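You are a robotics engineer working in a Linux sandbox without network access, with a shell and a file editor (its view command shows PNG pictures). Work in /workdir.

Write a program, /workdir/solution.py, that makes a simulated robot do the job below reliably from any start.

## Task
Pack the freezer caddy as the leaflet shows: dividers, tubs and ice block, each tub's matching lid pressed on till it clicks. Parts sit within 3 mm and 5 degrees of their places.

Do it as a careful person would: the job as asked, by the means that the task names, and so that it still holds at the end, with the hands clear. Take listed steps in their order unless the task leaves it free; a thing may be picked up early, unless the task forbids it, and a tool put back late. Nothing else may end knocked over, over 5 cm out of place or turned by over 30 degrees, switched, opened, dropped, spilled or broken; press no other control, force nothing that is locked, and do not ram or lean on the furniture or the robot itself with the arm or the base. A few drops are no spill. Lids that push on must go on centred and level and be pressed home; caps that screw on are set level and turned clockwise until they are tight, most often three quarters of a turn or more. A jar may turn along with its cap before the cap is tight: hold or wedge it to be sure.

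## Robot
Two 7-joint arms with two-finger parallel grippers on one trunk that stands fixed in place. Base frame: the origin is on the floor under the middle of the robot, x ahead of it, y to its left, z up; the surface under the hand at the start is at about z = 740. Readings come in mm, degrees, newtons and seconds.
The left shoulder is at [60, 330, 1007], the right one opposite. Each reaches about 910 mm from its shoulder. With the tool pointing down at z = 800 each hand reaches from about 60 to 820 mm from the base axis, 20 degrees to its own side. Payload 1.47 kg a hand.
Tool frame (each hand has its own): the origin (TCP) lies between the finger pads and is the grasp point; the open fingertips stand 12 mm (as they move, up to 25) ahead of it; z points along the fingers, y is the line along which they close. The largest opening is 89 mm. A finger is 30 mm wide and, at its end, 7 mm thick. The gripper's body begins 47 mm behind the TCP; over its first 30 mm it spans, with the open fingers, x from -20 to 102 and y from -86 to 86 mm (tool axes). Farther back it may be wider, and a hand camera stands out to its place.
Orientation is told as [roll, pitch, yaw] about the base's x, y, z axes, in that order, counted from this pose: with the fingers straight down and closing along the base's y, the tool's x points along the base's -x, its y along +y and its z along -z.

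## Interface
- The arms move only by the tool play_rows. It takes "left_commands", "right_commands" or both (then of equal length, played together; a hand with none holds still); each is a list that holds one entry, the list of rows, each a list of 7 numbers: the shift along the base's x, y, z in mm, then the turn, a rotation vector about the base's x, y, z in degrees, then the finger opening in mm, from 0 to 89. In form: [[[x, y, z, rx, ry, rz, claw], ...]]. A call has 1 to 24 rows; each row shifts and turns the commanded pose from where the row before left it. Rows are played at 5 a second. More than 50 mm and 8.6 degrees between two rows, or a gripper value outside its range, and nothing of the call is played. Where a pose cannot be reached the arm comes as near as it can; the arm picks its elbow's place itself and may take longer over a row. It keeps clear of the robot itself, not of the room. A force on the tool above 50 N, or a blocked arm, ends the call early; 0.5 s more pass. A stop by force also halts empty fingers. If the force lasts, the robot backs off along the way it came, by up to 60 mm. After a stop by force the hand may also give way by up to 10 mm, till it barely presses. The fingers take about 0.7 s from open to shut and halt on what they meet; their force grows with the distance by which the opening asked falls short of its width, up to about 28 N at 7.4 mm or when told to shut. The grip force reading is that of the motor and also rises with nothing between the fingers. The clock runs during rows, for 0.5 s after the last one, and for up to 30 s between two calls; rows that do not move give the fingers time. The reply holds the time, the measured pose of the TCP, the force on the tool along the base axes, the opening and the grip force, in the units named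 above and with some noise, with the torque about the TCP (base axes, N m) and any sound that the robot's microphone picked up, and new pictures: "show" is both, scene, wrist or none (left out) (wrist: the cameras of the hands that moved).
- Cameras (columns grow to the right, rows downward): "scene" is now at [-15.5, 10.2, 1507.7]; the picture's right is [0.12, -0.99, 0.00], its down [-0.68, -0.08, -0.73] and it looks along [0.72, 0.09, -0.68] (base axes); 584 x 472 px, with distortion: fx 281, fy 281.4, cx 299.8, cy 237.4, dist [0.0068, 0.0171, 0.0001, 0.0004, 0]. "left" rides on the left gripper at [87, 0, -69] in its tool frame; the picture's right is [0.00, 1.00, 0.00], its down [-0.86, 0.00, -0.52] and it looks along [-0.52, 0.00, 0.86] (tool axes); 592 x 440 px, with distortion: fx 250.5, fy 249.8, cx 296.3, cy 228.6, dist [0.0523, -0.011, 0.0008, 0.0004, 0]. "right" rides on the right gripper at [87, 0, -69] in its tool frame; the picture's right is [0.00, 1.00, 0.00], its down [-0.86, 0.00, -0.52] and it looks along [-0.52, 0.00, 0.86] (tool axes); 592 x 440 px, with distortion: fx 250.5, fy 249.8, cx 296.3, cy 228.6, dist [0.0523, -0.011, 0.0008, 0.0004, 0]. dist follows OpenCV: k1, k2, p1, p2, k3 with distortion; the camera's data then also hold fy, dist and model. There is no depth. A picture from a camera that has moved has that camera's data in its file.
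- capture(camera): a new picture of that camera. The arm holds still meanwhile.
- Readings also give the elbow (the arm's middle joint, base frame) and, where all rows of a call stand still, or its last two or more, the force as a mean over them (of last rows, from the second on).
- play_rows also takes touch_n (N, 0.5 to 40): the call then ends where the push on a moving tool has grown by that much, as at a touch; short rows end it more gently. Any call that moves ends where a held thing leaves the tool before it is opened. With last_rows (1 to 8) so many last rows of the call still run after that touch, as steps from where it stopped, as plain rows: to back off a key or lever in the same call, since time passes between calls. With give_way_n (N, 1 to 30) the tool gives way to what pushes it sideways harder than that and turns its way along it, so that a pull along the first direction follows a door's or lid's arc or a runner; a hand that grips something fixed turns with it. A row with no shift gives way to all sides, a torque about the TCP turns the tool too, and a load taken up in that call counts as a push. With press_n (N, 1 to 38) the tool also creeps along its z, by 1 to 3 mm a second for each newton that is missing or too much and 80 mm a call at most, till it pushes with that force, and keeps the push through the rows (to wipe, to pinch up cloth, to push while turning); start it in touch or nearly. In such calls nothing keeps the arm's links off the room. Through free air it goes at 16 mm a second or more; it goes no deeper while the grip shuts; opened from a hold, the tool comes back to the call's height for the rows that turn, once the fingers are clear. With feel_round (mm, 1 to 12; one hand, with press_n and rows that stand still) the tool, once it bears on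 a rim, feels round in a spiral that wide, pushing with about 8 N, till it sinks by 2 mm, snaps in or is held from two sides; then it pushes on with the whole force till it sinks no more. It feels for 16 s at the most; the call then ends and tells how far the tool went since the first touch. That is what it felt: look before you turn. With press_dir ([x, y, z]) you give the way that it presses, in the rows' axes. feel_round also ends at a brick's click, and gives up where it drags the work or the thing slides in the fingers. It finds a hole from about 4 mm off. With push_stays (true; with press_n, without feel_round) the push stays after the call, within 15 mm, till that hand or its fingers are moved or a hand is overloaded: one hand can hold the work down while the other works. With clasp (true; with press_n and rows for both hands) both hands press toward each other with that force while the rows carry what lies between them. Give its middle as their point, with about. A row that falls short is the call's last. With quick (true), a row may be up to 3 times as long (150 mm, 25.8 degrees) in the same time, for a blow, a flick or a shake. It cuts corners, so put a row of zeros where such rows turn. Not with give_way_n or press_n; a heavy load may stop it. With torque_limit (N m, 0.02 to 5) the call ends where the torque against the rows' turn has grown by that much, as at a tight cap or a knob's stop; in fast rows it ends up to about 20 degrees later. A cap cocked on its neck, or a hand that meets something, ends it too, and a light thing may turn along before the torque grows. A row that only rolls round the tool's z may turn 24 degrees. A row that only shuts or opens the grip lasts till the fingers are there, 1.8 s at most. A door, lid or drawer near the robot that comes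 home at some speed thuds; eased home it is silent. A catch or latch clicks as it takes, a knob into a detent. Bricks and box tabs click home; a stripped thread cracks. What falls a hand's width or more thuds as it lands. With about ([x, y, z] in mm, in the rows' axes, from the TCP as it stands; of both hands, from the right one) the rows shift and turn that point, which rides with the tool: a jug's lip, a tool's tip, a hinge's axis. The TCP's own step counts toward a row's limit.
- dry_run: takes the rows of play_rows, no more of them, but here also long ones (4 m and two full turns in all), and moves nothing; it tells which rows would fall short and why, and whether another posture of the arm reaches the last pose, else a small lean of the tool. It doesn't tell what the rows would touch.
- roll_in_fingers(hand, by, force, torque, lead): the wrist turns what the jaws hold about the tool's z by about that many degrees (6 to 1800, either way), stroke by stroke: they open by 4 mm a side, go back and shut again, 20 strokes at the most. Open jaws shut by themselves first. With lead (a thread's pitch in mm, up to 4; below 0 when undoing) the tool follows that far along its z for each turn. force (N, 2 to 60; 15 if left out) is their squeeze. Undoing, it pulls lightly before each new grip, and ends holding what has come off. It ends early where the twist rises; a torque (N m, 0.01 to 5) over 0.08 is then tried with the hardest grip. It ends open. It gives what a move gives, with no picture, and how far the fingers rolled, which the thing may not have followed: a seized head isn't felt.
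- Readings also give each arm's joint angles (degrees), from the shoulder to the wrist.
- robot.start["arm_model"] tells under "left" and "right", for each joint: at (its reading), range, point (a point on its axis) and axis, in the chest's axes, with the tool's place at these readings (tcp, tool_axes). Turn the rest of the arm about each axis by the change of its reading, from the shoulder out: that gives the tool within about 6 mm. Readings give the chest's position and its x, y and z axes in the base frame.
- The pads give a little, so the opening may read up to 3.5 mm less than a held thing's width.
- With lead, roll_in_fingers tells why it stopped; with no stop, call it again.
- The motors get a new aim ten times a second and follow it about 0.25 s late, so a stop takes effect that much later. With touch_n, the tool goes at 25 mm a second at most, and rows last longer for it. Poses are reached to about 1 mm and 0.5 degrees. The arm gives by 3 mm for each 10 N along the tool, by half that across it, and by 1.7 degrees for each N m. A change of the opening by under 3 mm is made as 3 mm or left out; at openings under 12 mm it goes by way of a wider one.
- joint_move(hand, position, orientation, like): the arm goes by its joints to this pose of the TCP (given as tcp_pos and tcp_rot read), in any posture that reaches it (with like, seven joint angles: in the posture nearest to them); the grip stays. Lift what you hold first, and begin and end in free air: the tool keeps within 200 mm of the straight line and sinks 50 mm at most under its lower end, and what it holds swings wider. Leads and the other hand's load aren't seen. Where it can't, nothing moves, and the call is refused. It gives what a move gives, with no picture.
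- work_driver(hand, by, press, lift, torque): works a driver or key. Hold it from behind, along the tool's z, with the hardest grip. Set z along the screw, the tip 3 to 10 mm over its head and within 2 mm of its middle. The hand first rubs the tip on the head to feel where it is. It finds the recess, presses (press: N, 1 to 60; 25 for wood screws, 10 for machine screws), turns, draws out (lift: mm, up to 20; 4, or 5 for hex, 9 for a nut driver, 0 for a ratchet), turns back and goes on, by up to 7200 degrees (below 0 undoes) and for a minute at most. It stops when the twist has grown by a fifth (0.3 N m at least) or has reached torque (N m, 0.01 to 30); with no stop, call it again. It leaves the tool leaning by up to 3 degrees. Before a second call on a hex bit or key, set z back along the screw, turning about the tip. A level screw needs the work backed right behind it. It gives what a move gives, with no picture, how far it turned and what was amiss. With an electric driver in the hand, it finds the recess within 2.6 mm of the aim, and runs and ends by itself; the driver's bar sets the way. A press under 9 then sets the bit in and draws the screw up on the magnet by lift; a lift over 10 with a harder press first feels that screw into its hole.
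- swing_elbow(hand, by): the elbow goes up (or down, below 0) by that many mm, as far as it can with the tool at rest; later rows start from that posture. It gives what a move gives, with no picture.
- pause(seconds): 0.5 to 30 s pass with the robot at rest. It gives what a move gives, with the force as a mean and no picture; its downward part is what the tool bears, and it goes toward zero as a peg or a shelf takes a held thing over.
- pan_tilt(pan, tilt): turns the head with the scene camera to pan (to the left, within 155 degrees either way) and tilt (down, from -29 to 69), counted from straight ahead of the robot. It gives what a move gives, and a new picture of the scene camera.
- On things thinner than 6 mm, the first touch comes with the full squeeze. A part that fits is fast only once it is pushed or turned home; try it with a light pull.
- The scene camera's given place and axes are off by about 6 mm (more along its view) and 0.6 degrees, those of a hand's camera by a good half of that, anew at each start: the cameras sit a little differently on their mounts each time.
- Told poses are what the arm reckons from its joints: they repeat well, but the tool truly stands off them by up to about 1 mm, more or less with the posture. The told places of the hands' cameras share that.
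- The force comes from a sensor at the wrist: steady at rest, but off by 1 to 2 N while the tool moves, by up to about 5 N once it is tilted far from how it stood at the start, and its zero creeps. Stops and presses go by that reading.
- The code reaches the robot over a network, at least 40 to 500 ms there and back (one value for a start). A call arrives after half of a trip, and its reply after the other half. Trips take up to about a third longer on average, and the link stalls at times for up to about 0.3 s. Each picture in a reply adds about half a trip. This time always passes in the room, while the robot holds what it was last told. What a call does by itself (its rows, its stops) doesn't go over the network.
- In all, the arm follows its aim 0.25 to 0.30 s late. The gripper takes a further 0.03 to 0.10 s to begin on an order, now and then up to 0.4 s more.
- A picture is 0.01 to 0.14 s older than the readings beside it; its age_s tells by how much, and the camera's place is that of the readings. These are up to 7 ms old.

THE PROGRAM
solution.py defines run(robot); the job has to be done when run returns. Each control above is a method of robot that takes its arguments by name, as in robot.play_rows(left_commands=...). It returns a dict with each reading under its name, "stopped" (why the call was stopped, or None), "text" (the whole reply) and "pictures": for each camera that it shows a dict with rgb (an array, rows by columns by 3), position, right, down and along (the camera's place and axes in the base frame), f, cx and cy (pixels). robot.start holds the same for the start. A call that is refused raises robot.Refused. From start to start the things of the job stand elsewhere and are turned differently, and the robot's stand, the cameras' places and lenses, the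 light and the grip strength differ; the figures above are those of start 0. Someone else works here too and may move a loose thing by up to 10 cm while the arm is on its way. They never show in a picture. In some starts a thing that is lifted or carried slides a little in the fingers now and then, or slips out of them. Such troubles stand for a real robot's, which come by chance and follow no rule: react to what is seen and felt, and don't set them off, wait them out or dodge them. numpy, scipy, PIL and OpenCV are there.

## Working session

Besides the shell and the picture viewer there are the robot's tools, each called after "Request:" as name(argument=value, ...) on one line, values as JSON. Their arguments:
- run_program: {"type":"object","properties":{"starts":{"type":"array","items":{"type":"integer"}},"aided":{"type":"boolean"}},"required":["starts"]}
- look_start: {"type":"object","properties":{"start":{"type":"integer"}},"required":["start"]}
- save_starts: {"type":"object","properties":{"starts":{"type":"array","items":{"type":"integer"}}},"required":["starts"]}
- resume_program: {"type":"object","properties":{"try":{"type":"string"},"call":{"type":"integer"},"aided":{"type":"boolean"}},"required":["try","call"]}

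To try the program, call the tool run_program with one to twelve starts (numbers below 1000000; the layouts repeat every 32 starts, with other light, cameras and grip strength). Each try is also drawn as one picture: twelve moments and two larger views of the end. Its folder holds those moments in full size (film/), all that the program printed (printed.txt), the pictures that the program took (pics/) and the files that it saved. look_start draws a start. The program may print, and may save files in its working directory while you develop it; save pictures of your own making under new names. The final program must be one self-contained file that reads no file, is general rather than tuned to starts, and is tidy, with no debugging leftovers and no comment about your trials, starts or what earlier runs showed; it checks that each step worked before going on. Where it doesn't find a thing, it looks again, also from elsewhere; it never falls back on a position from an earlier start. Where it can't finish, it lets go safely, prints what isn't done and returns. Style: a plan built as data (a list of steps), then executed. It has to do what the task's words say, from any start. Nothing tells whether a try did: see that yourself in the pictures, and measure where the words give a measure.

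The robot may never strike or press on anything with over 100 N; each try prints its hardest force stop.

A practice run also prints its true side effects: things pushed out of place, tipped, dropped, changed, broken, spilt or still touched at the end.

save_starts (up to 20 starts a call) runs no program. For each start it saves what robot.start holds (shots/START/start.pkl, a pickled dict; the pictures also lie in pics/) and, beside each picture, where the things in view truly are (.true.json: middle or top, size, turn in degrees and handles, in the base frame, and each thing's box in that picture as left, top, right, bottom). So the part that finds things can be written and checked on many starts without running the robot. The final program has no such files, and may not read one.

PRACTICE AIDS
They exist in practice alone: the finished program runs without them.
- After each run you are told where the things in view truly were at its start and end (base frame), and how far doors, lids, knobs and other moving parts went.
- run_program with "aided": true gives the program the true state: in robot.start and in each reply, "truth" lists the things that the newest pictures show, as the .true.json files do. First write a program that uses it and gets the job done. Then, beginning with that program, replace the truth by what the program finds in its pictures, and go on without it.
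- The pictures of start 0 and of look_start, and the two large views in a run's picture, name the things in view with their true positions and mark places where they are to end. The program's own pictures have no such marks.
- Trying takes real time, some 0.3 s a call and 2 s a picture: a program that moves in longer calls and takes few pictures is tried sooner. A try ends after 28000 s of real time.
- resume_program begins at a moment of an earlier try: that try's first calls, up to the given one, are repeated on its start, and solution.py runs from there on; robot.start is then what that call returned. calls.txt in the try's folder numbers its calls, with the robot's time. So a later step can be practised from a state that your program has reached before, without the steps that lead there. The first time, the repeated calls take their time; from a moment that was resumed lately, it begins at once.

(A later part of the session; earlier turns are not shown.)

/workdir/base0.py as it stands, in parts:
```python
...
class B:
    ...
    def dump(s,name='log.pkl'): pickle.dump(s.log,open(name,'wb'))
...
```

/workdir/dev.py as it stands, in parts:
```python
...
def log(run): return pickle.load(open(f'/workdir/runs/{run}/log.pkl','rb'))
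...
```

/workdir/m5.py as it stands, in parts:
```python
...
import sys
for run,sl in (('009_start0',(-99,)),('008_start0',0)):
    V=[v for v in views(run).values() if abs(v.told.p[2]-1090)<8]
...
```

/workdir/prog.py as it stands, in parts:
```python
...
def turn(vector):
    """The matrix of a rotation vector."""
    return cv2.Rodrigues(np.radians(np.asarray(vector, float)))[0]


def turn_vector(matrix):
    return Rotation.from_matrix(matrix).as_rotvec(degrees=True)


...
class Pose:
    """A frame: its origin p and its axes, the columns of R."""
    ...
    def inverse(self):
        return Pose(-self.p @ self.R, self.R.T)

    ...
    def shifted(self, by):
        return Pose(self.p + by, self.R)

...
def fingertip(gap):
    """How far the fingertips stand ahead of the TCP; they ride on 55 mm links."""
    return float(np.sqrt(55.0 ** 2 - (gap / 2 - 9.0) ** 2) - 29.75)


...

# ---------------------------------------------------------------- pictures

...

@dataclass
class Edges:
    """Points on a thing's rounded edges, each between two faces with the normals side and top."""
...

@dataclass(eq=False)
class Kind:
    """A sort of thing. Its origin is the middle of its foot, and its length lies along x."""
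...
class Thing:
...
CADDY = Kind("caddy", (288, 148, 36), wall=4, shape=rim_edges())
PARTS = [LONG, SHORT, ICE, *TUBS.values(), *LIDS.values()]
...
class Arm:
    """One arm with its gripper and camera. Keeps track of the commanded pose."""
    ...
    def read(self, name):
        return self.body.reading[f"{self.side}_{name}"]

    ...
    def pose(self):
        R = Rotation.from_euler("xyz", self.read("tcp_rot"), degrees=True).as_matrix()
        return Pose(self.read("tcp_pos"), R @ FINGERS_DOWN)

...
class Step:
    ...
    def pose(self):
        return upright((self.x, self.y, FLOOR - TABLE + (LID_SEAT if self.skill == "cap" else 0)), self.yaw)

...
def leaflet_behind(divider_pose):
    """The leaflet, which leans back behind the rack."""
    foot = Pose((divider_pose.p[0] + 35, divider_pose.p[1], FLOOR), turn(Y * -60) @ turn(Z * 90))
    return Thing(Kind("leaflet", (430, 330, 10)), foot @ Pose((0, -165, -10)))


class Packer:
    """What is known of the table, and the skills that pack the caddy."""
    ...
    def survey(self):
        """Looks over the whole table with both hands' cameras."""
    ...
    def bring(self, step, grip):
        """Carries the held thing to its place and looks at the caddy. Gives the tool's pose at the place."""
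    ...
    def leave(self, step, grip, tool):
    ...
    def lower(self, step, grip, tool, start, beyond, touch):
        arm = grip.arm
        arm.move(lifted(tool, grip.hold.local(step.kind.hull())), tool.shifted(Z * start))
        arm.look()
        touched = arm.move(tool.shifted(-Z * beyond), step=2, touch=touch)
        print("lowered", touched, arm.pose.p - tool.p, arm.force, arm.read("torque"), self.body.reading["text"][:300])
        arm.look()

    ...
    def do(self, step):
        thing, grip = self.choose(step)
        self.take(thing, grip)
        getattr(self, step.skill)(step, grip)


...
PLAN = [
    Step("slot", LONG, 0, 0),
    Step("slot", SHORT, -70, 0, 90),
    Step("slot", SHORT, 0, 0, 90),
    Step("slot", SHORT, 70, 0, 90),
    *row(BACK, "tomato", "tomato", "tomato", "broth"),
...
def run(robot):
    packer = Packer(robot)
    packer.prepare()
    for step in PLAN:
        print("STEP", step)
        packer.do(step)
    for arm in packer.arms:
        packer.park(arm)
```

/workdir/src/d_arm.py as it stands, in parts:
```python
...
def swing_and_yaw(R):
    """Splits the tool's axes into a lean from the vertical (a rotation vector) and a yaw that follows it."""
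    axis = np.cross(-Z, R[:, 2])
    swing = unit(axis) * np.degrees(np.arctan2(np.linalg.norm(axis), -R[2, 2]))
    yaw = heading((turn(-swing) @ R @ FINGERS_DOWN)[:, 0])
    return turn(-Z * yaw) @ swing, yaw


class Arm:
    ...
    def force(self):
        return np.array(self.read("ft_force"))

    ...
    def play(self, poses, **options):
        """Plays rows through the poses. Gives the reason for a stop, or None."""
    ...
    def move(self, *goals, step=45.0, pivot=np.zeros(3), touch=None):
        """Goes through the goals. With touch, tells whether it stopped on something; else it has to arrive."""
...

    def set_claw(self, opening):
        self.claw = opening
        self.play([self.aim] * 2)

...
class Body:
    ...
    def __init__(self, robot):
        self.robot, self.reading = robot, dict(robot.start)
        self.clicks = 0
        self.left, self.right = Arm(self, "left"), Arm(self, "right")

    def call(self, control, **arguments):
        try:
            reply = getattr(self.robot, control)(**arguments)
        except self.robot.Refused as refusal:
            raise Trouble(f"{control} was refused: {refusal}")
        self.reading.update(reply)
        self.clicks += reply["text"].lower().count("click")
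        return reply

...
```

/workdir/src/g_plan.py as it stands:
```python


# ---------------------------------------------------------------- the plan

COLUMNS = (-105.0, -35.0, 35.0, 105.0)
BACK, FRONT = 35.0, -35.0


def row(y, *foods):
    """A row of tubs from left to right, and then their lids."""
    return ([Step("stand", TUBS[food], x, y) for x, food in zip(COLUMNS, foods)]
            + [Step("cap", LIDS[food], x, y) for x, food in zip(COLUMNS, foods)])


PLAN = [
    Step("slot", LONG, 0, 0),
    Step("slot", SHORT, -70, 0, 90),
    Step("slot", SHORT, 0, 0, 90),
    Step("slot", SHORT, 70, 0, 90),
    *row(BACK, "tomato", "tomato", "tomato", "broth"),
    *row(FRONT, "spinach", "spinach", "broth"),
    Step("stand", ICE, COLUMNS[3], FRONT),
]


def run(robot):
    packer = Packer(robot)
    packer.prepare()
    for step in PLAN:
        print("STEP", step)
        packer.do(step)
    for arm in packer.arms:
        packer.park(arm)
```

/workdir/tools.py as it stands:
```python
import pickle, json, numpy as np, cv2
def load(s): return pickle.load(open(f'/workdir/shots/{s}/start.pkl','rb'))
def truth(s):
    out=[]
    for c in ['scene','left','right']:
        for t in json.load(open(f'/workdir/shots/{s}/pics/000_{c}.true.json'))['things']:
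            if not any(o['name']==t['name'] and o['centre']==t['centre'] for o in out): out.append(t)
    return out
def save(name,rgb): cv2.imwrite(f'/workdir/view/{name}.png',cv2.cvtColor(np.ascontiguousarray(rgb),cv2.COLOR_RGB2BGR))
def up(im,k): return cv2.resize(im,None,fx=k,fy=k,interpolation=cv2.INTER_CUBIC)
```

```bash
cd /workdir && cat > src/shim.py <<'EOF'


# ---- development shim (not part of the final program)
import pickle as _pickle, sys as _sys, traceback as _tb, base64 as _b64
_run = run
_LOG = []
_STATES = {}
_RESUME = None #RESUME
_BASE = _RESUME[0] if _RESUME else 0
_KINDS = {k.name: k for k in PARTS + [CADDY]}
class _Proxy:
    def __init__(s, r):
        s._r = r; s.start = dict(r.start); s.Refused = r.Refused
        if _RESUME: s.start = {**_pickle.loads(_b64.b64decode(_RESUME[1]))['reading'], **s.start}
    def __getattr__(s, n):
        f = getattr(s._r, n)
        def g(**k):
            r = f(**k)
            e = {a: b for a, b in r.items() if a != 'pictures'}
            e['pictures'] = {c: {a: b for a, b in p.items() if a != 'rgb'} for c, p in (r.get('pictures') or {}).items()}
            _LOG.append((n, k, e)); return r
        return g
def _t(t): return t and (t.kind.name, t.kind.size, t.kind.corner, t.kind.wall, t.pose.p, t.pose.R)
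def _u(t): return t and Thing(_KINDS.get(t[0]) or Kind(t[0], t[1], t[2], wall=t[3]), Pose(t[4], t[5]))
def _state(p):
    return dict(reading={a: b for a, b in p.body.reading.items() if a not in ('pictures', 'truth')},
                arms=[(a.mount, a.white, a.aim.p, a.aim.R, a.claw) for a in p.arms], caddy=_t(p.caddy), leaflet=_t(p.leaflet),
                loose=[_t(t) for t in p.loose], trays=[_t(t) for t in p.trays], done=[PLAN.index(s) for s in p.done])
def _restore(p):
    s = _pickle.loads(_b64.b64decode(_RESUME[1]))
    for a, (m, w, ap, aR, c) in zip(p.arms, s['arms']):
        a.mount, a.white, a.claw = m, w, c
        if ap is not None: a.aim = Pose(ap, aR)
    p.caddy, p.leaflet, p.loose, p.trays = _u(s['caddy']), _u(s['leaflet']), [_u(t) for t in s['loose']], [_u(t) for t in s['trays']]
    p.done = [PLAN[i] for i in s['done']]
    if not p.loose: p.survey()
if _RESUME: Packer.prepare = _restore
_do = Packer.do
def _do2(self, step):
    _STATES[_BASE + len(_LOG)] = _state(self); print('STEP', PLAN.index(step), step); return _do(self, step)
Packer.do = _do2
_look = Arm.look
def _look2(self):
    v = _look(self); _LOG[-1][2]['view'] = (self.side, self.mount, self.white); return v
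Arm.look = _look2
_print = print
def print(*a): _print(f'[{_BASE + len(_LOG)}]', *a)
def run(robot):
    np.set_printoptions(precision=2, suppress=True, linewidth=200)
    try: _run(_Proxy(robot))
    except Exception: _tb.print_exc(file=_sys.stdout)
    finally:
        _pickle.dump([('none', {}, {'pictures': {}})] * _BASE + _LOG, open('log.pkl', 'wb')); _pickle.dump(_STATES, open('states.pkl', 'wb'))
        for _ in range(130): _print('.' + ' ' * 12)
EOF
cat > build.py <<'EOF'
import sys,glob,pickle,base64
parts=sorted(glob.glob('/workdir/src/[a-z]_*.py'))
extra=[a for a in sys.argv[1:] if a.endswith('.py')]
src=''.join(open(p).read() for p in parts)
open('/workdir/prog.py','w').write(src)
for e in extra: src+='\n\n'+open(e).read()
if 'final' not in sys.argv:
    shim=open('/workdir/src/shim.py').read()
    for a in sys.argv[1:]:
        if ':' in a:
            run,call=a.split(':'); st=pickle.load(open(f'/workdir/runs/{run}/states.pkl','rb'))[int(call)]
            shim=shim.replace('None #RESUME',repr((int(call),base64.b64encode(pickle.dumps(st)))))
    src+=shim
open('/workdir/solution.py','w').write(src)
compile(src,'solution.py','exec'); print(len(src.split('\n')),'lines')
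EOF
python3 - <<'EOF'
s=open('src/g_plan.py').read()
s=s.replace('''        print("STEP", step)
        packer.do(step)''','''        if step not in packer.done:
            packer.do(step)''')
open('src/g_plan.py','w').write(s)
s=open('src/f_packer.py').read()
s=s.replace("@dataclass\nclass Step","@dataclass(eq=False)\nclass Step").replace('''self.body.reading["text"][:300])''','''self.body.reading["stopped"], [l for l in self.body.reading["text"].split("\\n") if not l.startswith(("left_", "right_", "chest", "head"))])''')
open('src/f_packer.py','w').write(s)
from dev import *
from tools import load
L=log('009_start0'); m={}
for n,k,e in L:
    if 'view' in e: m[e['view'][0]]=e['view'][1:]
lf=leaflet_behind(Pose((785,56,744)))
rd={a:b for a,b in load(0).items() if a!='pictures'}
for n,k,e in L[:171]: rd.update({a:b for a,b in e.items() if a not in('pictures','truth','view')})
st=dict(reading=rd,arms=[(*m[s],None,None,89.) for s in ('left','right')],caddy=None,leaflet=('leaflet',lf.kind.size,0,0,lf.pose.p,lf.pose.R),loose=[],trays=[],done=list(range(6)))
pickle.dump({171:st},open('runs/009_start0/states.pkl','wb')); print(m)
EOF
python3 build.py 009_start0:171
```

```text
{'left': (array([-1.47,  1.73, -8.61, -0.03,  0.1 ,  0.07]), array([0.98, 0.99, 1.04], dtype=float32)), 'right': (array([-4.88, -0.44,  1.03,  0.32,  0.21, -0.39]), array([0.99, 0.99, 1.01], dtype=float32))}
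1068 lines
```

Request:
resume_program(try="009_start0", call=171, aided=true)

```text
start 0: the program ran to its end; ended at 408 s after 77 calls; force stops 0; side effects: none; picture: runs/010_start0/film.png
truly, at the start (base frame, mm): freezer caddy middle [584.0, 62.0, 758.0], turned -89.0 degrees; long divider middle [785.0, 57.0, 762.0], turned -84.0 degrees; short divider middle [706.0, 127.0, 762.0], turned -84.0 degrees; short divider middle [721.0, -28.0, 762.0], turned -84.0 degrees; short divider middle [757.0, -25.0, 762.0], turned -84.0 degrees; frozen tomato tub middle [672.0, 365.0, 772.0], turned -90.0 degrees; frozen tomato tub middle [589.0, 456.0, 772.0], turned 0.0 degrees; frozen tomato tub middle [781.0, 257.0, 772.0], turned 4.0 degrees; frozen broth tub middle [579.0, 366.0, 772.0], turned -90.0 degrees; frozen spinach tub middle [671.0, 274.0, 772.0], turned -90.0 degrees; frozen spinach tub middle [768.0, 374.0, 772.0], turned 65.0 degrees; frozen broth tub middle [702.0, 469.0, 772.0], turned -119.0 degrees; ice block middle [566.0, 277.0, 776.0], turned -16.0 degrees; tub lid middle [741.0, -348.0, 750.0], turned -60.0 degrees; tub lid middle [734.0, -178.0, 750.0], turned 27.0 degrees; tub lid middle [745.0, -261.0, 750.0], turned -91.0 degrees
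truly, at the end (base frame, mm): freezer caddy middle [581.0, 60.0, 758.0], turned -89.0 degrees; long divider middle [581.0, 59.0, 762.0], turned -89.0 degrees; short divider middle [579.0, 130.0, 762.0], turned 1.0 degrees; short divider middle [581.0, 60.0, 762.0], turned 1.0 degrees; short divider middle [582.0, -10.0, 762.0], turned 1.0 degrees; frozen tomato tub middle [619.0, 168.0, 772.0], turned -111.0 degrees; frozen tomato tub middle [616.0, 94.0, 772.0], turned -54.0 degrees; frozen tomato tub middle [617.0, 26.0, 772.0], turned -28.0 degrees; frozen broth tub middle [579.0, 366.0, 772.0], turned -90.0 degrees; frozen spinach tub middle [695.0, 322.0, 772.0], turned -90.0 degrees; frozen spinach tub middle [768.0, 374.0, 772.0], turned 65.0 degrees; frozen broth tub middle [619.0, -45.0, 772.0], turned -167.0 degrees; ice block middle [566.0, 276.0, 776.0], turned -16.0 degrees; tub lid middle [619.0, 168.0, 798.0], turned -38.0 degrees; tub lid middle [594.0, -158.0, 750.0], turned 128.0 degrees; tub lid middle [559.0, -257.0, 750.0], turned -91.0 degrees
                                               ~~~^^^^^^^^^^^^
  File "solution.py", line 980, in do
    getattr(self, step.skill)(step, grip)
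    ~~~~~~~~~~~~~~~~~~~~~~~~~^^^^^^^^^^^^
  File "solution.py", line 975, in cap
    self.leave(step, grip, tool)
    ~~~~~~~~~~^^^^^^^^^^^^^^^^^^
  File "solution.py", line 939, in leave
    arm.move(arm.aim.shifted(Z * 24), step=8)
    ~~~~~~~~^^^^^^^^^^^^^^^^^^^^^^^^^^^^^^^^^
  File "solution.py", line 628, in move
    raise Trouble(f"the {self.side} arm fell short by {np.linalg.norm(shift):.0f} mm "
                  f"and {np.linalg.norm(angle):.0f} degrees")
<run_path>.Trouble: the right arm fell short by 28 mm and 2 degrees
.            
.            
.            
.            
.            
.            
.            
.            
.            
.            
.            
.            
.            
.            
.            
.            
.            
.            
.            
.            
.            
.            
.            
.            
.            
.            
.            
.            
.            
.            
.            
.            
.            
.            
.            
.            
.            
.            
.            
.            
.            
.            
.            
.            
.            
.            
.            
.            
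.            
.            
.            
.            
.            
.            
.            
.            
.            
.            
.            
.            
.            
.            
.            
.            
.            
.            
.            
.            
.            
.            
.            
.            
.            
.            
.            
.            
.            
.            
.            
.            
.            
.            
.            
.            
.            
.            
.            
.            
.            
.            
.            
.            
.            
.            
.            
.            
.            
.            
.            
.            
.            
.            
.            
.            
.            
.            
.            
.            
.            
.            
.            
.            
.            
.            
.            
.            
.            
.            
.            
.            
.            
.            
.            
.            
.            
.            
.            
.            
.            
.
```

```bash
cd /workdir; sed -i "s/        for _ in range(130): _print('.' + ' ' \* 12)/        _print('~' * 1500)/" src/shim.py; grep -v -E "^\.  " runs/010_start0/printed.txt | cut -c1-420 | head -60; head -3 runs/010_start0/calls.txt; ls runs/010_start0/pics | head -5
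```

```text
[188] survey [579.76  57.94 740.  ] -88.6835622593876 [('yellow lid', array([ 559.81, -255.93])), ('yellow lid', array([ 650.79, -349.61])), ('green lid', array([ 595.42, -156.64])), ('green lid', array([ 550.24, -356.68])), ('broth tub', array([701.7 , 467.67])), ('red lid', array([ 743.17, -347.93])), ('red lid', array([ 735.31, -177.19])), ('spinach tub', array([767.22, 372.48])), ('spinach tub', array([670.66, 27
[188] STEP 6 the tomato tub at 35, 35 mm from the caddy's middle
[191] take tomato tub left cost 1.0 at [781.08 255.55 745.5 ] 104.03624439239502 moved [0.47 0.32 1.5 ] 0.96875 62 tilt [ 0. 10.  0.] lean [0. 0. 0.]
[195] gripped 52.8 28.1 [ 0.5 -0.5  2.7] [0.19 0.52 1.41]
[198] lifted 52.8 [ 0.2 -0.5 -0.9] [0.07, 0.01, 0.01]
[200] caddy (array([579.6 ,  58.64, 738.99]), -88.69700610190333, array([-0.16,  0.7 , -1.01]), 0.9572649572649573, 224, array([0.12, 0.06, 0.18, 0.  , 0.  , 0.05]))
[203] lowered True [1.02 0.65 1.41] [ 0.2 -0.6  0.7] [0.11, 0.06, 0.01] stopped in row 23 (left hand): the force on the tool changed by as much as was asked; the commanded pose now lies on the row's line, as far along as the tool got ['time: 338.2', "left joints allow a turn about the tool's z of: [190.0, -220.0]", "stopped in row 23 (left hand): the force on the tool changed by as much as was asked; the commanded po
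[208] left (array([-0.03, -0.23, -1.27]), 0.9782016348773842, array([34.16, 34.73,  2.75])) 1.0 63
[208] STEP 7 the broth tub at 105, 35 mm from the caddy's middle
[210] take broth tub left cost 0.3 at [701.76 467.95 743.5 ] 90.0 moved [ 0.06  0.28 -0.5 ] 0.84375 54 tilt [0. 0. 0.] lean [0. 0. 0.]
[214] gripped 53.3 27.8 [ 0.3 -0.4  0.4] [ 0.54 -0.05 -0.02]
[217] lifted 53.3 [ 0.1 -0.8 -1.1] [0.12, 0.0, 0.0]
[219] caddy (array([579.52,  58.85, 738.98]), -88.65240150941484, array([-0.08,  0.21, -1.02]), 0.9852216748768473, 200, array([0.1 , 0.07, 0.26, 0.  , 0.  , 0.05]))
[222] lowered True [ 1.13  0.1  -0.12] [ 0.4 -0.2  0.5] [0.06, 0.03, 0.0] stopped in row 24 (left hand): the force on the tool changed by as much as was asked; the commanded pose now lies on the row's line, as far along as the tool got ['time: 368.0', "left joints allow a turn about the tool's z of: [180.0, -200.0]", "stopped in row 24 (left hand): the force on the tool changed by as much as was asked; the commanded 
[227] left (array([ 0.13, -0.63, -1.28]), 0.9224137931034483, array([105.38,  35.74,   4.85])) 0.9166666666666666 55
[227] STEP 8 the red lid at -105, 35 mm from the caddy's middle
[230] take red lid right cost 1.1 at [ 745.82 -260.68  742.38] 45.0 moved [-0.55  0.01 -1.62] 1.0 64 tilt [ 0. 15.  0.] lean [0. 0. 0.]
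[234] gripped 59.3 27.2 [-0.1 -0.2  0.5] [0.71 0.   0.45]
[237] lifted 59.3 [0.1 0.  0.1] [0.01, 0.03, 0.0]
[239] caddy (array([581.81,  60.24, 739.04]), -88.75889925197855, array([ 2.3 ,  1.39, -0.96]), 0.9491525423728814, 224, array([0.09, 0.07, 0.17, 0.  , 0.  , 0.04]))
[239] tub (array([ 1.27, -1.2 , -1.75]), 0.953125, 61)
[242] lowered True [-0.07  0.17  1.35] [ 0.2 -0.2  1. ] [0.0, 0.03, 0.01] stopped in row 9 (right hand): the force on the tool changed by as much as was asked; the commanded pose now lies on the row's line, as far along as the tool got ['time: 399.1', "right joints allow a turn about the tool's z of: [190.0, -190.0]", "stopped in row 9 (right hand): the force on the tool changed by as much as was asked; the commanded
[244] pressed 10 [1.13 0.77 1.35] [-2.5 -2.4 10.1] 0 None ['time: 401.0', "right joints allow a turn about the tool's z of: [200.0, -190.0]"]
[245] pressed 20 [2.83 2.37 0.85] [-4.2 -4.4 19.7] 0 None ['time: 402.6', "right joints allow a turn about the tool's z of: [200.0, -190.0]"]
[246] pressed 30 [ 4.53  3.77 -3.75] [-4.3 -4.5 26.5] 0 None ['time: 404.3', "right joints allow a turn about the tool's z of: [200.0, -190.0]", 'heard: snap']
Traceback (most recent call last):
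  File "solution.py", line 1063, in run
    try: _run(_Proxy(robot))
         ~~~~^^^^^^^^^^^^^^^
  File "solution.py", line 1011, in run
    packer.do(step)
    ~~~~~~~~~^^^^^^
  File "solution.py", line 1053, in _do2
    _STATES[_BASE + len(_LOG)] = _state(self); print('STEP', PLAN.index(step), step); return _do(self, step)
                                                                                             ~~~^^^^^^^^^^^^
  File "solution.py", line 980, in do
    getattr(self, step.skill)(step, grip)
    ~~~~~~~~~~~~~~~~~~~~~~~~~^^^^^^^^^^^^
  File "solution.py", line 975, in cap
    self.leave(step, grip, tool)
    ~~~~~~~~~~^^^^^^^^^^^^^^^^^^
  File "solution.py", line 939, in leave
    arm.move(arm.aim.shifted(Z * 24), step=8)
    ~~~~~~~~^^^^^^^^^^^^^^^^^^^^^^^^^^^^^^^^^
  File "solution.py", line 628, in move
    raise Trouble(f"the {self.side} arm fell short by {np.linalg.norm(shift):.0f} mm "
<run_path>.Trouble: the right arm fell short by 28 mm and 2 degrees
1 4.8 s play_rows
2 7.3 s play_rows
3 7.4 s capture
202_left.json
202_left.png
204_left.json
204_left.png
206_left.json
```

```bash
cd /workdir && python3 - <<'EOF'
from dev import *
L=log('010_start0')
prev={}
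for i,(n,k,e) in enumerate(L):
    for t in e.get('truth') or []:
        if t['name']=='frozen spinach tub' and t['centre'][0]<750:
            if prev.get('s')!=t['centre']: print(i+1,n,'spinach',t['centre'],e.get('left_tcp_pos'))
            prev['s']=t['centre']
for i in range(238,len(L)):
    n,k,e=L[i]
    rows=np.array(k.get('right_commands',[[[0]*7]])[0])
    print(i+1,n,{a:b for a,b in k.items() if 'comm' not in a},rows[:,:6].sum(0),rows[-1,6],e.get('right_tcp_pos'),e.get('right_tcp_rot'),e.get('right_ft_force'),e.get('right_finger_gap'),[ (t['name'][-7:],t['centre'],t['tilt']) for t in e.get('truth') or [] if abs(t['centre'][0]-616)<9 and abs(t['centre'][1]-165)<9])
print(L[-1][2]['text'])
EOF
```

```text
172 play_rows spinach [671.0, 274.0, 772.0] [560.7, 479.6, 986.0]
190 play_rows spinach [695.0, 323.0, 772.0] [714.6, 262.4, 844.4]
197 play_rows spinach [695.0, 322.0, 772.0] [781.7, 255.2, 821.7]
239 capture {'camera': 'right'} [0 0 0 0 0 0] 0 None None None None [('ato tub', [614.0, 164.0, 772.0], 0)]
240 play_rows {} [ 58.62  48.12 -13.11   0.09   0.13  -0.21] 51.0 [617.3, 165.5, 832.8] [0.0, 15.1, -138.9] [0.1, -0.6, 0.7] 59.3 [('ato tub', [614.0, 164.0, 772.0], 0), ('tub lid', [615.0, 164.0, 813.0], 0)]
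241 capture {'camera': 'right'} [0 0 0 0 0 0] 0 None None None None [('ato tub', [614.0, 164.0, 772.0], 0), ('tub lid', [615.0, 164.0, 813.0], 0)]
242 play_rows {'touch_n': 4} [ -0.21   0.05 -19.02  -0.03   0.03   0.06] 51.0 [616.7, 165.8, 819.1] [0.0, 15.1, -138.9] [0.2, -0.2, 1.0] 59.3 [('ato tub', [614.0, 164.0, 772.0], 0), ('tub lid', [614.0, 164.0, 799.0], 0)]
243 capture {'camera': 'right'} [0 0 0 0 0 0] 0 None None None None [('ato tub', [614.0, 164.0, 772.0], 0), ('tub lid', [614.0, 164.0, 799.0], 0)]
244 play_rows {'press_n': 10, 'press_dir': [0, 0, -1]} [0. 0. 0. 0. 0. 0.] 51.0 [617.9, 166.4, 819.1] [0.0, 15.5, -138.9] [-2.5, -2.4, 10.1] 59.3 [('ato tub', [615.0, 165.0, 772.0], 0), ('tub lid', [616.0, 165.0, 799.0], 0)]
245 play_rows {'press_n': 20, 'press_dir': [0, 0, -1]} [0. 0. 0. 0. 0. 0.] 51.0 [619.6, 168.0, 818.6] [0.0, 16.1, -138.9] [-4.2, -4.4, 19.7] 59.3 [('ato tub', [617.0, 166.0, 772.0], 0), ('tub lid', [618.0, 167.0, 799.0], 0)]
246 play_rows {'press_n': 30, 'press_dir': [0, 0, -1]} [0. 0. 0. 0. 0. 0.] 51.0 [621.3, 169.4, 814.0] [0.0, 16.8, -138.9] [-4.3, -4.5, 26.5] 58.8 [('ato tub', [619.0, 168.0, 772.0], 0), ('tub lid', [619.0, 168.0, 798.0], 0)]
247 play_rows {} [0. 0. 0. 0. 0. 0.] 72.0 [621.6, 169.3, 813.8] [0.0, 16.8, -138.9] [0.3, -0.4, 0.4] 72.0 [('ato tub', [619.0, 168.0, 772.0], 0), ('tub lid', [619.0, 168.0, 798.0], 0)]
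248 play_rows {} [ 0.  0. 24.  0.  0.  0.] 72.0 [617.0, 164.6, 810.7] [-0.2, 14.8, -138.9] [0.3, -0.5, 0.4] 72.0 [('ato tub', [619.0, 168.0, 772.0], 0), ('tub lid', [619.0, 168.0, 798.0], 0)]
time: 407.5
left_tcp_pos: [369.9, 380.4, 1000.4]
left_tcp_rot: [0.1, 0.1, 134.9]
left_ft_force: [-0.1, -0.8, 0.1]
left_torque: [0.11, -0.03, 0.0]
left_finger_gap: 88.9
left_grasp_force: 0.1
left_joint angles: [42.1, -44.0, -39.6, 139.2, -26.7, 78.8, -28.2]
left_elbow: [-46.8, 471.9, 1246.1]
right_tcp_pos: [617.0, 164.6, 810.7]
right_tcp_rot: [-0.2, 14.8, -138.9]
right_ft_force: [0.3, -0.5, 0.4]
right_torque: [0.07, 0.06, 0.02]
right_finger_gap: 72.0
right_grasp_force: 0.2
right_joint angles: [49.8, 56.5, -13.8, 63.3, 15.1, 46.9, -6.5]
right_elbow: [246.1, -130.1, 1126.0]
right joints allow a turn about the tool's z of: [200.0, -190.0]
chest position: [-0.2, 0.0, 1007.1]
chest axes: [[1.0, 0.0, 0.0], [0.0, 1.0, 0.0], [0.0, 0.0, 1.0]]
head pan, tilt: [6.7, 43.1]
```

```bash
cd /workdir
python3 - <<'EOF'
s=open('src/d_arm.py').read()
s=s.replace('''    def set_claw(self, opening):''','''    def press(self, force, sink):
        """Pushes down till something snaps, the force is reached or the tool has sunk so far; then eases off.

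        The arm's joints give under the push, so each step steers the tool back over the spot.
        """
        start, rest, snaps = self.pose, self.force[2], self.body.snaps
        for _ in range(16):
            here = self.pose
            print("   press", here.p - start.p, self.aim.p - start.p, turn_vector(here.R @ start.R.T), self.force, self.gap)
            if self.body.snaps > snaps or self.force[2] - rest > force or start.p[2] - here.p[2] > sink:
                break
            goal = Pose(self.aim.p + (start.p - here.p) * (1, 1, 0) - 2.5 * Z, start.R @ here.R.T @ self.aim.R)
            if self.play([goal]):
                break
        self.move(Pose([*start.p[:2], self.pose.p[2]], start.R), step=5)
        return self.body.snaps > snaps

    def set_claw(self, opening):''')
s=s.replace("self.clicks = 0","self.snaps = 0").replace('''        self.clicks += reply["text"].lower().count("click")
''','''        self.snaps += sum(line.count("snap") + line.count("click")
                          for line in reply["text"].splitlines() if line.startswith("heard"))
''')
open('src/d_arm.py','w').write(s)
EOF
cat > exp2.py <<'EOF'
def _cap(self, step, grip):
    arm = grip.arm
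    n = PLAN.index(step)
    off = {8:(0,0), 9:(1.5,0), 10:(0,2.5), 11:(3.5,0), 15:(0,0), 16:(0,-2), 17:(-5,0)}[n]
    tool = self.bring(step, grip)
    tool = tool.shifted(turn(Z*tool.yaw) @ np.array([*off,0]))
    print('offset', off)
    self.lower(step, grip, tool, 15, 3, 4)
    ok = n not in (8, 16) and arm.press(32, 9)
    print('in grip', ok, arm.pose.p - tool.p)
    if not ok:
        arm.set_claw(72); arm.move(arm.aim.shifted(Z*22), step=8); arm.set_claw(0)
        top = (tool @ grip.hold.inverse()).p + Z*12
        tilt = swing_and_yaw(tool.R)[0][1]
        t2 = Pose(top - tool.R @ np.array([-13*min(1,tilt/5), 0, fingertip(0)]), tool.R)
        arm.move(t2.shifted(Z*12))
        print('touch', arm.move(t2.shifted(-Z*4), step=2, touch=4), arm.pose.p - t2.p)
        print('tips', arm.press(35, 9), arm.pose.p - t2.p)
        arm.move(arm.aim.shifted(Z*15), step=8)
    self.leave(step, grip, tool)
Packer.cap = _cap
EOF
python3 build.py exp2.py 010_start0:227
```

```text
1109 lines
```

Request:
resume_program(try="010_start0", call=227, aided=true)

```text
start 0: the program ran to its end; ended at 436 s after 45 calls; force stops 0; side effects: none; picture: runs/011_start0/film.png
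truly, at the start (base frame, mm): freezer caddy middle [584.0, 62.0, 758.0], turned -89.0 degrees; long divider middle [785.0, 57.0, 762.0], turned -84.0 degrees; short divider middle [706.0, 127.0, 762.0], turned -84.0 degrees; short divider middle [721.0, -28.0, 762.0], turned -84.0 degrees; short divider middle [757.0, -25.0, 762.0], turned -84.0 degrees; frozen tomato tub middle [672.0, 365.0, 772.0], turned -90.0 degrees; frozen tomato tub middle [589.0, 456.0, 772.0], turned 0.0 degrees; frozen tomato tub middle [781.0, 257.0, 772.0], turned 4.0 degrees; frozen broth tub middle [579.0, 366.0, 772.0], turned -90.0 degrees; frozen spinach tub middle [671.0, 274.0, 772.0], turned -90.0 degrees; frozen spinach tub middle [768.0, 374.0, 772.0], turned 65.0 degrees; frozen broth tub middle [702.0, 469.0, 772.0], turned -119.0 degrees; ice block middle [566.0, 277.0, 776.0], turned -16.0 degrees; tub lid middle [741.0, -348.0, 750.0], turned -60.0 degrees; tub lid middle [734.0, -178.0, 750.0], turned 27.0 degrees; tub lid middle [745.0, -261.0, 750.0], turned -91.0 degrees
truly, at the end (base frame, mm): freezer caddy middle [581.0, 60.0, 758.0], turned -89.0 degrees; long divider middle [580.0, 59.0, 762.0], turned -89.0 degrees; short divider middle [579.0, 129.0, 762.0], turned 1.0 degrees; short divider middle [581.0, 59.0, 762.0], turned 1.0 degrees; short divider middle [582.0, -11.0, 762.0], turned 1.0 degrees; frozen tomato tub middle [614.0, 165.0, 772.0], turned -112.0 degrees; frozen tomato tub middle [615.0, 94.0, 772.0], turned -54.0 degrees; frozen tomato tub middle [616.0, 26.0, 772.0], turned -28.0 degrees; frozen broth tub middle [579.0, 366.0, 772.0], turned -90.0 degrees; frozen spinach tub middle [695.0, 322.0, 772.0], turned -90.0 degrees; frozen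 spinach tub middle [768.0, 374.0, 772.0], turned 65.0 degrees; frozen broth tub middle [619.0, -45.0, 772.0], turned -165.0 degrees; ice block middle [566.0, 276.0, 776.0], turned -16.0 degrees; tub lid middle [741.0, -348.0, 750.0], turned -60.0 degrees; tub lid middle [733.0, -184.0, 750.0], turned -3.0 degrees; tub lid middle [614.0, 165.0, 798.0], turned -39.0 degrees
 22.7 [-0.2 -0.1  0.1] [ 0.17 -0.13 -0.21]
Traceback (most recent call last):
  File "solution.py", line 1104, in run
    try: _run(_Proxy(robot))
         ~~~~^^^^^^^^^^^^^^^
  File "solution.py", line 1029, in run
    packer.do(step)
    ~~~~~~~~~^^^^^^
  File "solution.py", line 1094, in _do2
    _STATES[_BASE + len(_LOG)] = _state(self); print('STEP', PLAN.index(step), step); return _do(self, step)
                                                                                             ~~~^^^^^^^^^^^^
  File "solution.py", line 997, in do
    self.take(thing, grip)
    ~~~~~~~~~^^^^^^^^^^^^^
  File "solution.py", line 921, in take
    arm.move(lifted(tool, grip.hold.local(kind.hull())))
    ~~~~~~~~^^^^^^^^^^^^^^^^^^^^^^^^^^^^^^^^^^^^^^^^^^^^
  File "solution.py", line 623, in move
    raise Trouble(f"the {self.side} arm was {stopped}")
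<run_path>.Trouble: the right arm was stopped in row 5 (right hand): the held thing left the tool; the commanded pose is now the measured one
~~~~~~~~~~~~~~~~~~~~~~~~~~~~~~~~~~~~~~~~~~~~~~~~~~~~~~~~~~~~~~~~~~~~~~~~~~~~~~~~~~~~~~~~~~~~~~~~~~~~~~~~~~~~~~~~~~~~~~~~~~~~~~~~~~~~~~~~~~~~~~~~~~~~~~~~~~~~~~~~~~~~~~~~~~~~~~~~~~~~~~~~~~~~~~~~~~~~~~~~~~~~~~~~~~~~~~~~~~~~~~~~~~~~~~~~~~~~~~~~~~~~~~~~~~~~~~~~~~~~~~~~~~~~~~~~~~~~~~~~~~~~~~~~~~~~~~~~~~~~~~~~~~~~~~~~~~~~~~~~~~~~~~~~~~~~~~~~~~~~~~~~~~~~~~~~~~~~~~~~~~~~~~~~~~~~~~~~~~~~~~~~~~~~~~~~~~~~~~~~~~~~~~~~~~~~~~~~~~~~~~~~~~~~~~~~~~~~~~~~~~~~~~~~~~~~~~~~~~~~~~~~~~~~~~~~~~~~~~~~~~~~~~~~~~~~~~~~~~~~~~~~~~~~~~~~~~~~~~~~~~~~~~~~~~~~~~~~~~~~~~~~~~~~~~~~~~~~~~~~~~~~~~~~~~~~~~~~~~~~~~~~~~~~~~~~~~~~~~~~~~~~~~~~~~~~~~~~~~~~~~~~~~~~~~~~~~~~~~~~~~~~~~~~~~~~~~~~~~~~~~~~~~~~~~~~~~~~~~~~~~~~~~~~~~~~~~~~~~~~~~~~~~~~~~~~~~~~~~~~~~~~~~~~~~~~~~~~~~~~~~~~~~~~~~~~~~~~~~~~~~~~~~~~~~~~~~~~~~~~~~~~~~~~~~~~~~~~~~~~~~~~~~~~~~~~~~~~~~~~~~~~~~~~~~~~~~~~~~~~~~~~~~~~~~~~~~~~~~~~~~~~~~~~~~~~~~~~~~~~~~~~~~~~~~~~~~~~~~~~~~~~~~~~~~~~~~~~~~~~~~~~~~~~~~~~~~~~~~~~~~~~~~~~~~~~~~~~~~~~~~~~~~~~~~~~~~~~~~~~~~~~~~~~~~~~~~~~~~~~~~~~~~~~~~~~~~~~~~~~~~~~~~~~~~~~~~~~~~~~~~~~~~~~~~~~~~~~~~~~~~~~~~~~~~~~~~~~~~~~~~~~~~~~~~~~~~~~~~~~~~~~~~~~~~~~~~~~~~~~~~~~~~~~~~~~~~~~~~~~~~~~~~~~~~~~~~~~~~~~~~~~~~~~~~~~~~~~~~~~~~~~~~~~~~~~~~~~~~~~~~~~~~~~~~~~~~~~~~~~~~~~~~~~~~~~~~~~~~~~~~~~~~~~~~~~~~~~~~~~~~~~~~~~~~~~~~~~~~~~~~~~~~~~~~~~~~~~~~~~~~~~~~~~~~~~~~~~~~~~~~~~~~~~~~~~~~~~~~~~~~~~~~~~~~~~~~~~~~~~~~~~~~~~~~~~~~~~~~~~~~~~~~~~~~~~~~~~~~~~~~~~~~~~~~~~~~~~~~~~~~~~~~~~~~~~~~~~~~~~~~~~~~~~~~~~~~~~~~~~~~~~~~~~~~~~~~~~~~~~~~~~~~~~~~~~~~~~~~~~
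```

```bash
cd /workdir && cut -c1-220 runs/011_start0/printed.txt | grep -v '^~' | head -120
```

```text
[227] STEP 8 the red lid at -105, 35 mm from the caddy's middle
[230] take red lid right cost 1.1 at [ 745.5  -261.05  742.37] 45.0 moved [-0.87 -0.37 -1.63] 1.0 64 tilt [ 0. 15.  0.] lean [0. 0. 0.]
[234] gripped 59.3 27.6 [ 0.  -0.3  0.5] [ 0.23  0.68 -0.15]
[237] lifted 59.3 [ 0.2 -0.4  0. ] [0.05, 0.03, 0.0]
[239] caddy (array([581.8 ,  60.09, 739.03]), -88.73440353537885, array([ 2.28,  1.24, -0.97]), 0.9487179487179487, 222, array([0.09, 0.07, 0.17, 0.  , 0.  , 0.04]))
[239] tub (array([ 0.41, -1.27,  1.9 ]), 0.875, 56)
[239] offset (0, 0)
[242] lowered True [0.05 0.28 0.95] [ 0.  -0.6  1.2] [0.04, 0.05, 0.01] stopped in row 10 (right hand): the force on the tool changed by as much as was asked; the commanded pose now lies on the row's line, as far along a
[243] in grip False [0.05 0.28 0.95]
[248] touch True [0.25 0.04 2.06]
[248]    press [0. 0. 0.] [0. 0. 0.] [0. 0. 0.] [ 0.2 -0.8  1.2] 0.0
[249]    press [ 0.   0.1 -0.2] [ 0.   0.  -2.5] [ 0.13 -0.15 -0.  ] [ 1.2 -0.7  3.9] 0.0
[250]    press [ 0.   0.2 -0.3] [ 0.  -0.1 -5. ] [ 0.13 -0.29 -0.03] [ 0.4 -1.5  6.1] 0.0
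[251]    press [ 0.2  0.1 -0.4] [ 0.  -0.3 -7.5] [ 0.28 -0.02  0.05] [-0.2 -0.9  7.9] 0.0
[252]    press [ 0.4  0.5 -0.4] [ -0.2  -0.4 -10. ] [0.01 0.14 0.03] [-1.3 -1.8 10.7] 0.0
[253]    press [ 0.5  0.6 -0.5] [ -0.6  -0.9 -12.5] [ 0.14 -0.01  0.03] [-1.3 -2.4 12.7] 0.0
[254]    press [ 0.6  0.6 -0.6] [ -1.1  -1.5 -15. ] [ 0.2  -0.09  0.03] [-1.8 -1.9 14.7] 0.0
[255]    press [ 0.5  0.9 -0.6] [ -1.7  -2.1 -17.5] [-0.23 -0.47 -0.33] [-1.3 -2.  16.8] 0.0
[256]    press [ 0.7  0.5 -0.7] [ -2.2  -3.  -20. ] [0.35 0.04 0.18] [-0.3 -0.6 18.6] 0.0
[257]    press [ 0.3  0.3 -1.6] [ -2.9  -3.5 -22.5] [ 0.07 -0.07  0.2 ] [ 0.4  0.  19.9] 0.0
[258] tips True [-0.15 -0.36  0.96]
[263] left (array([ 0.2 ,  0.42, -0.98]), 0.9540229885057471, array([-103.8 ,   35.38,   50.09])) 1.0 64
[263] STEP 9 the red lid at -35, 35 mm from the caddy's middle
[265] take red lid right cost 0.5 at [ 734.76 -177.99  742.37] 180.0 moved [-0.54 -0.8  -1.63] 1.0 64 tilt [0. 5. 0.] lean [0. 0. 0.]
[269] gripped 60.1 22.7 [-0.2 -0.1  0.1] [ 0.17 -0.13 -0.21]
Traceback (most recent call last):
  File "solution.py", line 1104, in run
    try: _run(_Proxy(robot))
         ~~~~^^^^^^^^^^^^^^^
  File "solution.py", line 1029, in run
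    packer.do(step)
    ~~~~~~~~~^^^^^^
  File "solution.py", line 1094, in _do2
    _STATES[_BASE + len(_LOG)] = _state(self); print('STEP', PLAN.index(step), step); return _do(self, step)
                                                                                             ~~~^^^^^^^^^^^^
  File "solution.py", line 997, in do
    self.take(thing, grip)
    ~~~~~~~~~^^^^^^^^^^^^^
  File "solution.py", line 921, in take
    arm.move(lifted(tool, grip.hold.local(kind.hull())))
    ~~~~~~~~^^^^^^^^^^^^^^^^^^^^^^^^^^^^^^^^^^^^^^^^^^^^
  File "solution.py", line 623, in move
    raise Trouble(f"the {self.side} arm was {stopped}")
<run_path>.Trouble: the right arm was stopped in row 5 (right hand): the held thing left the tool; the commanded pose is now the measured one
```

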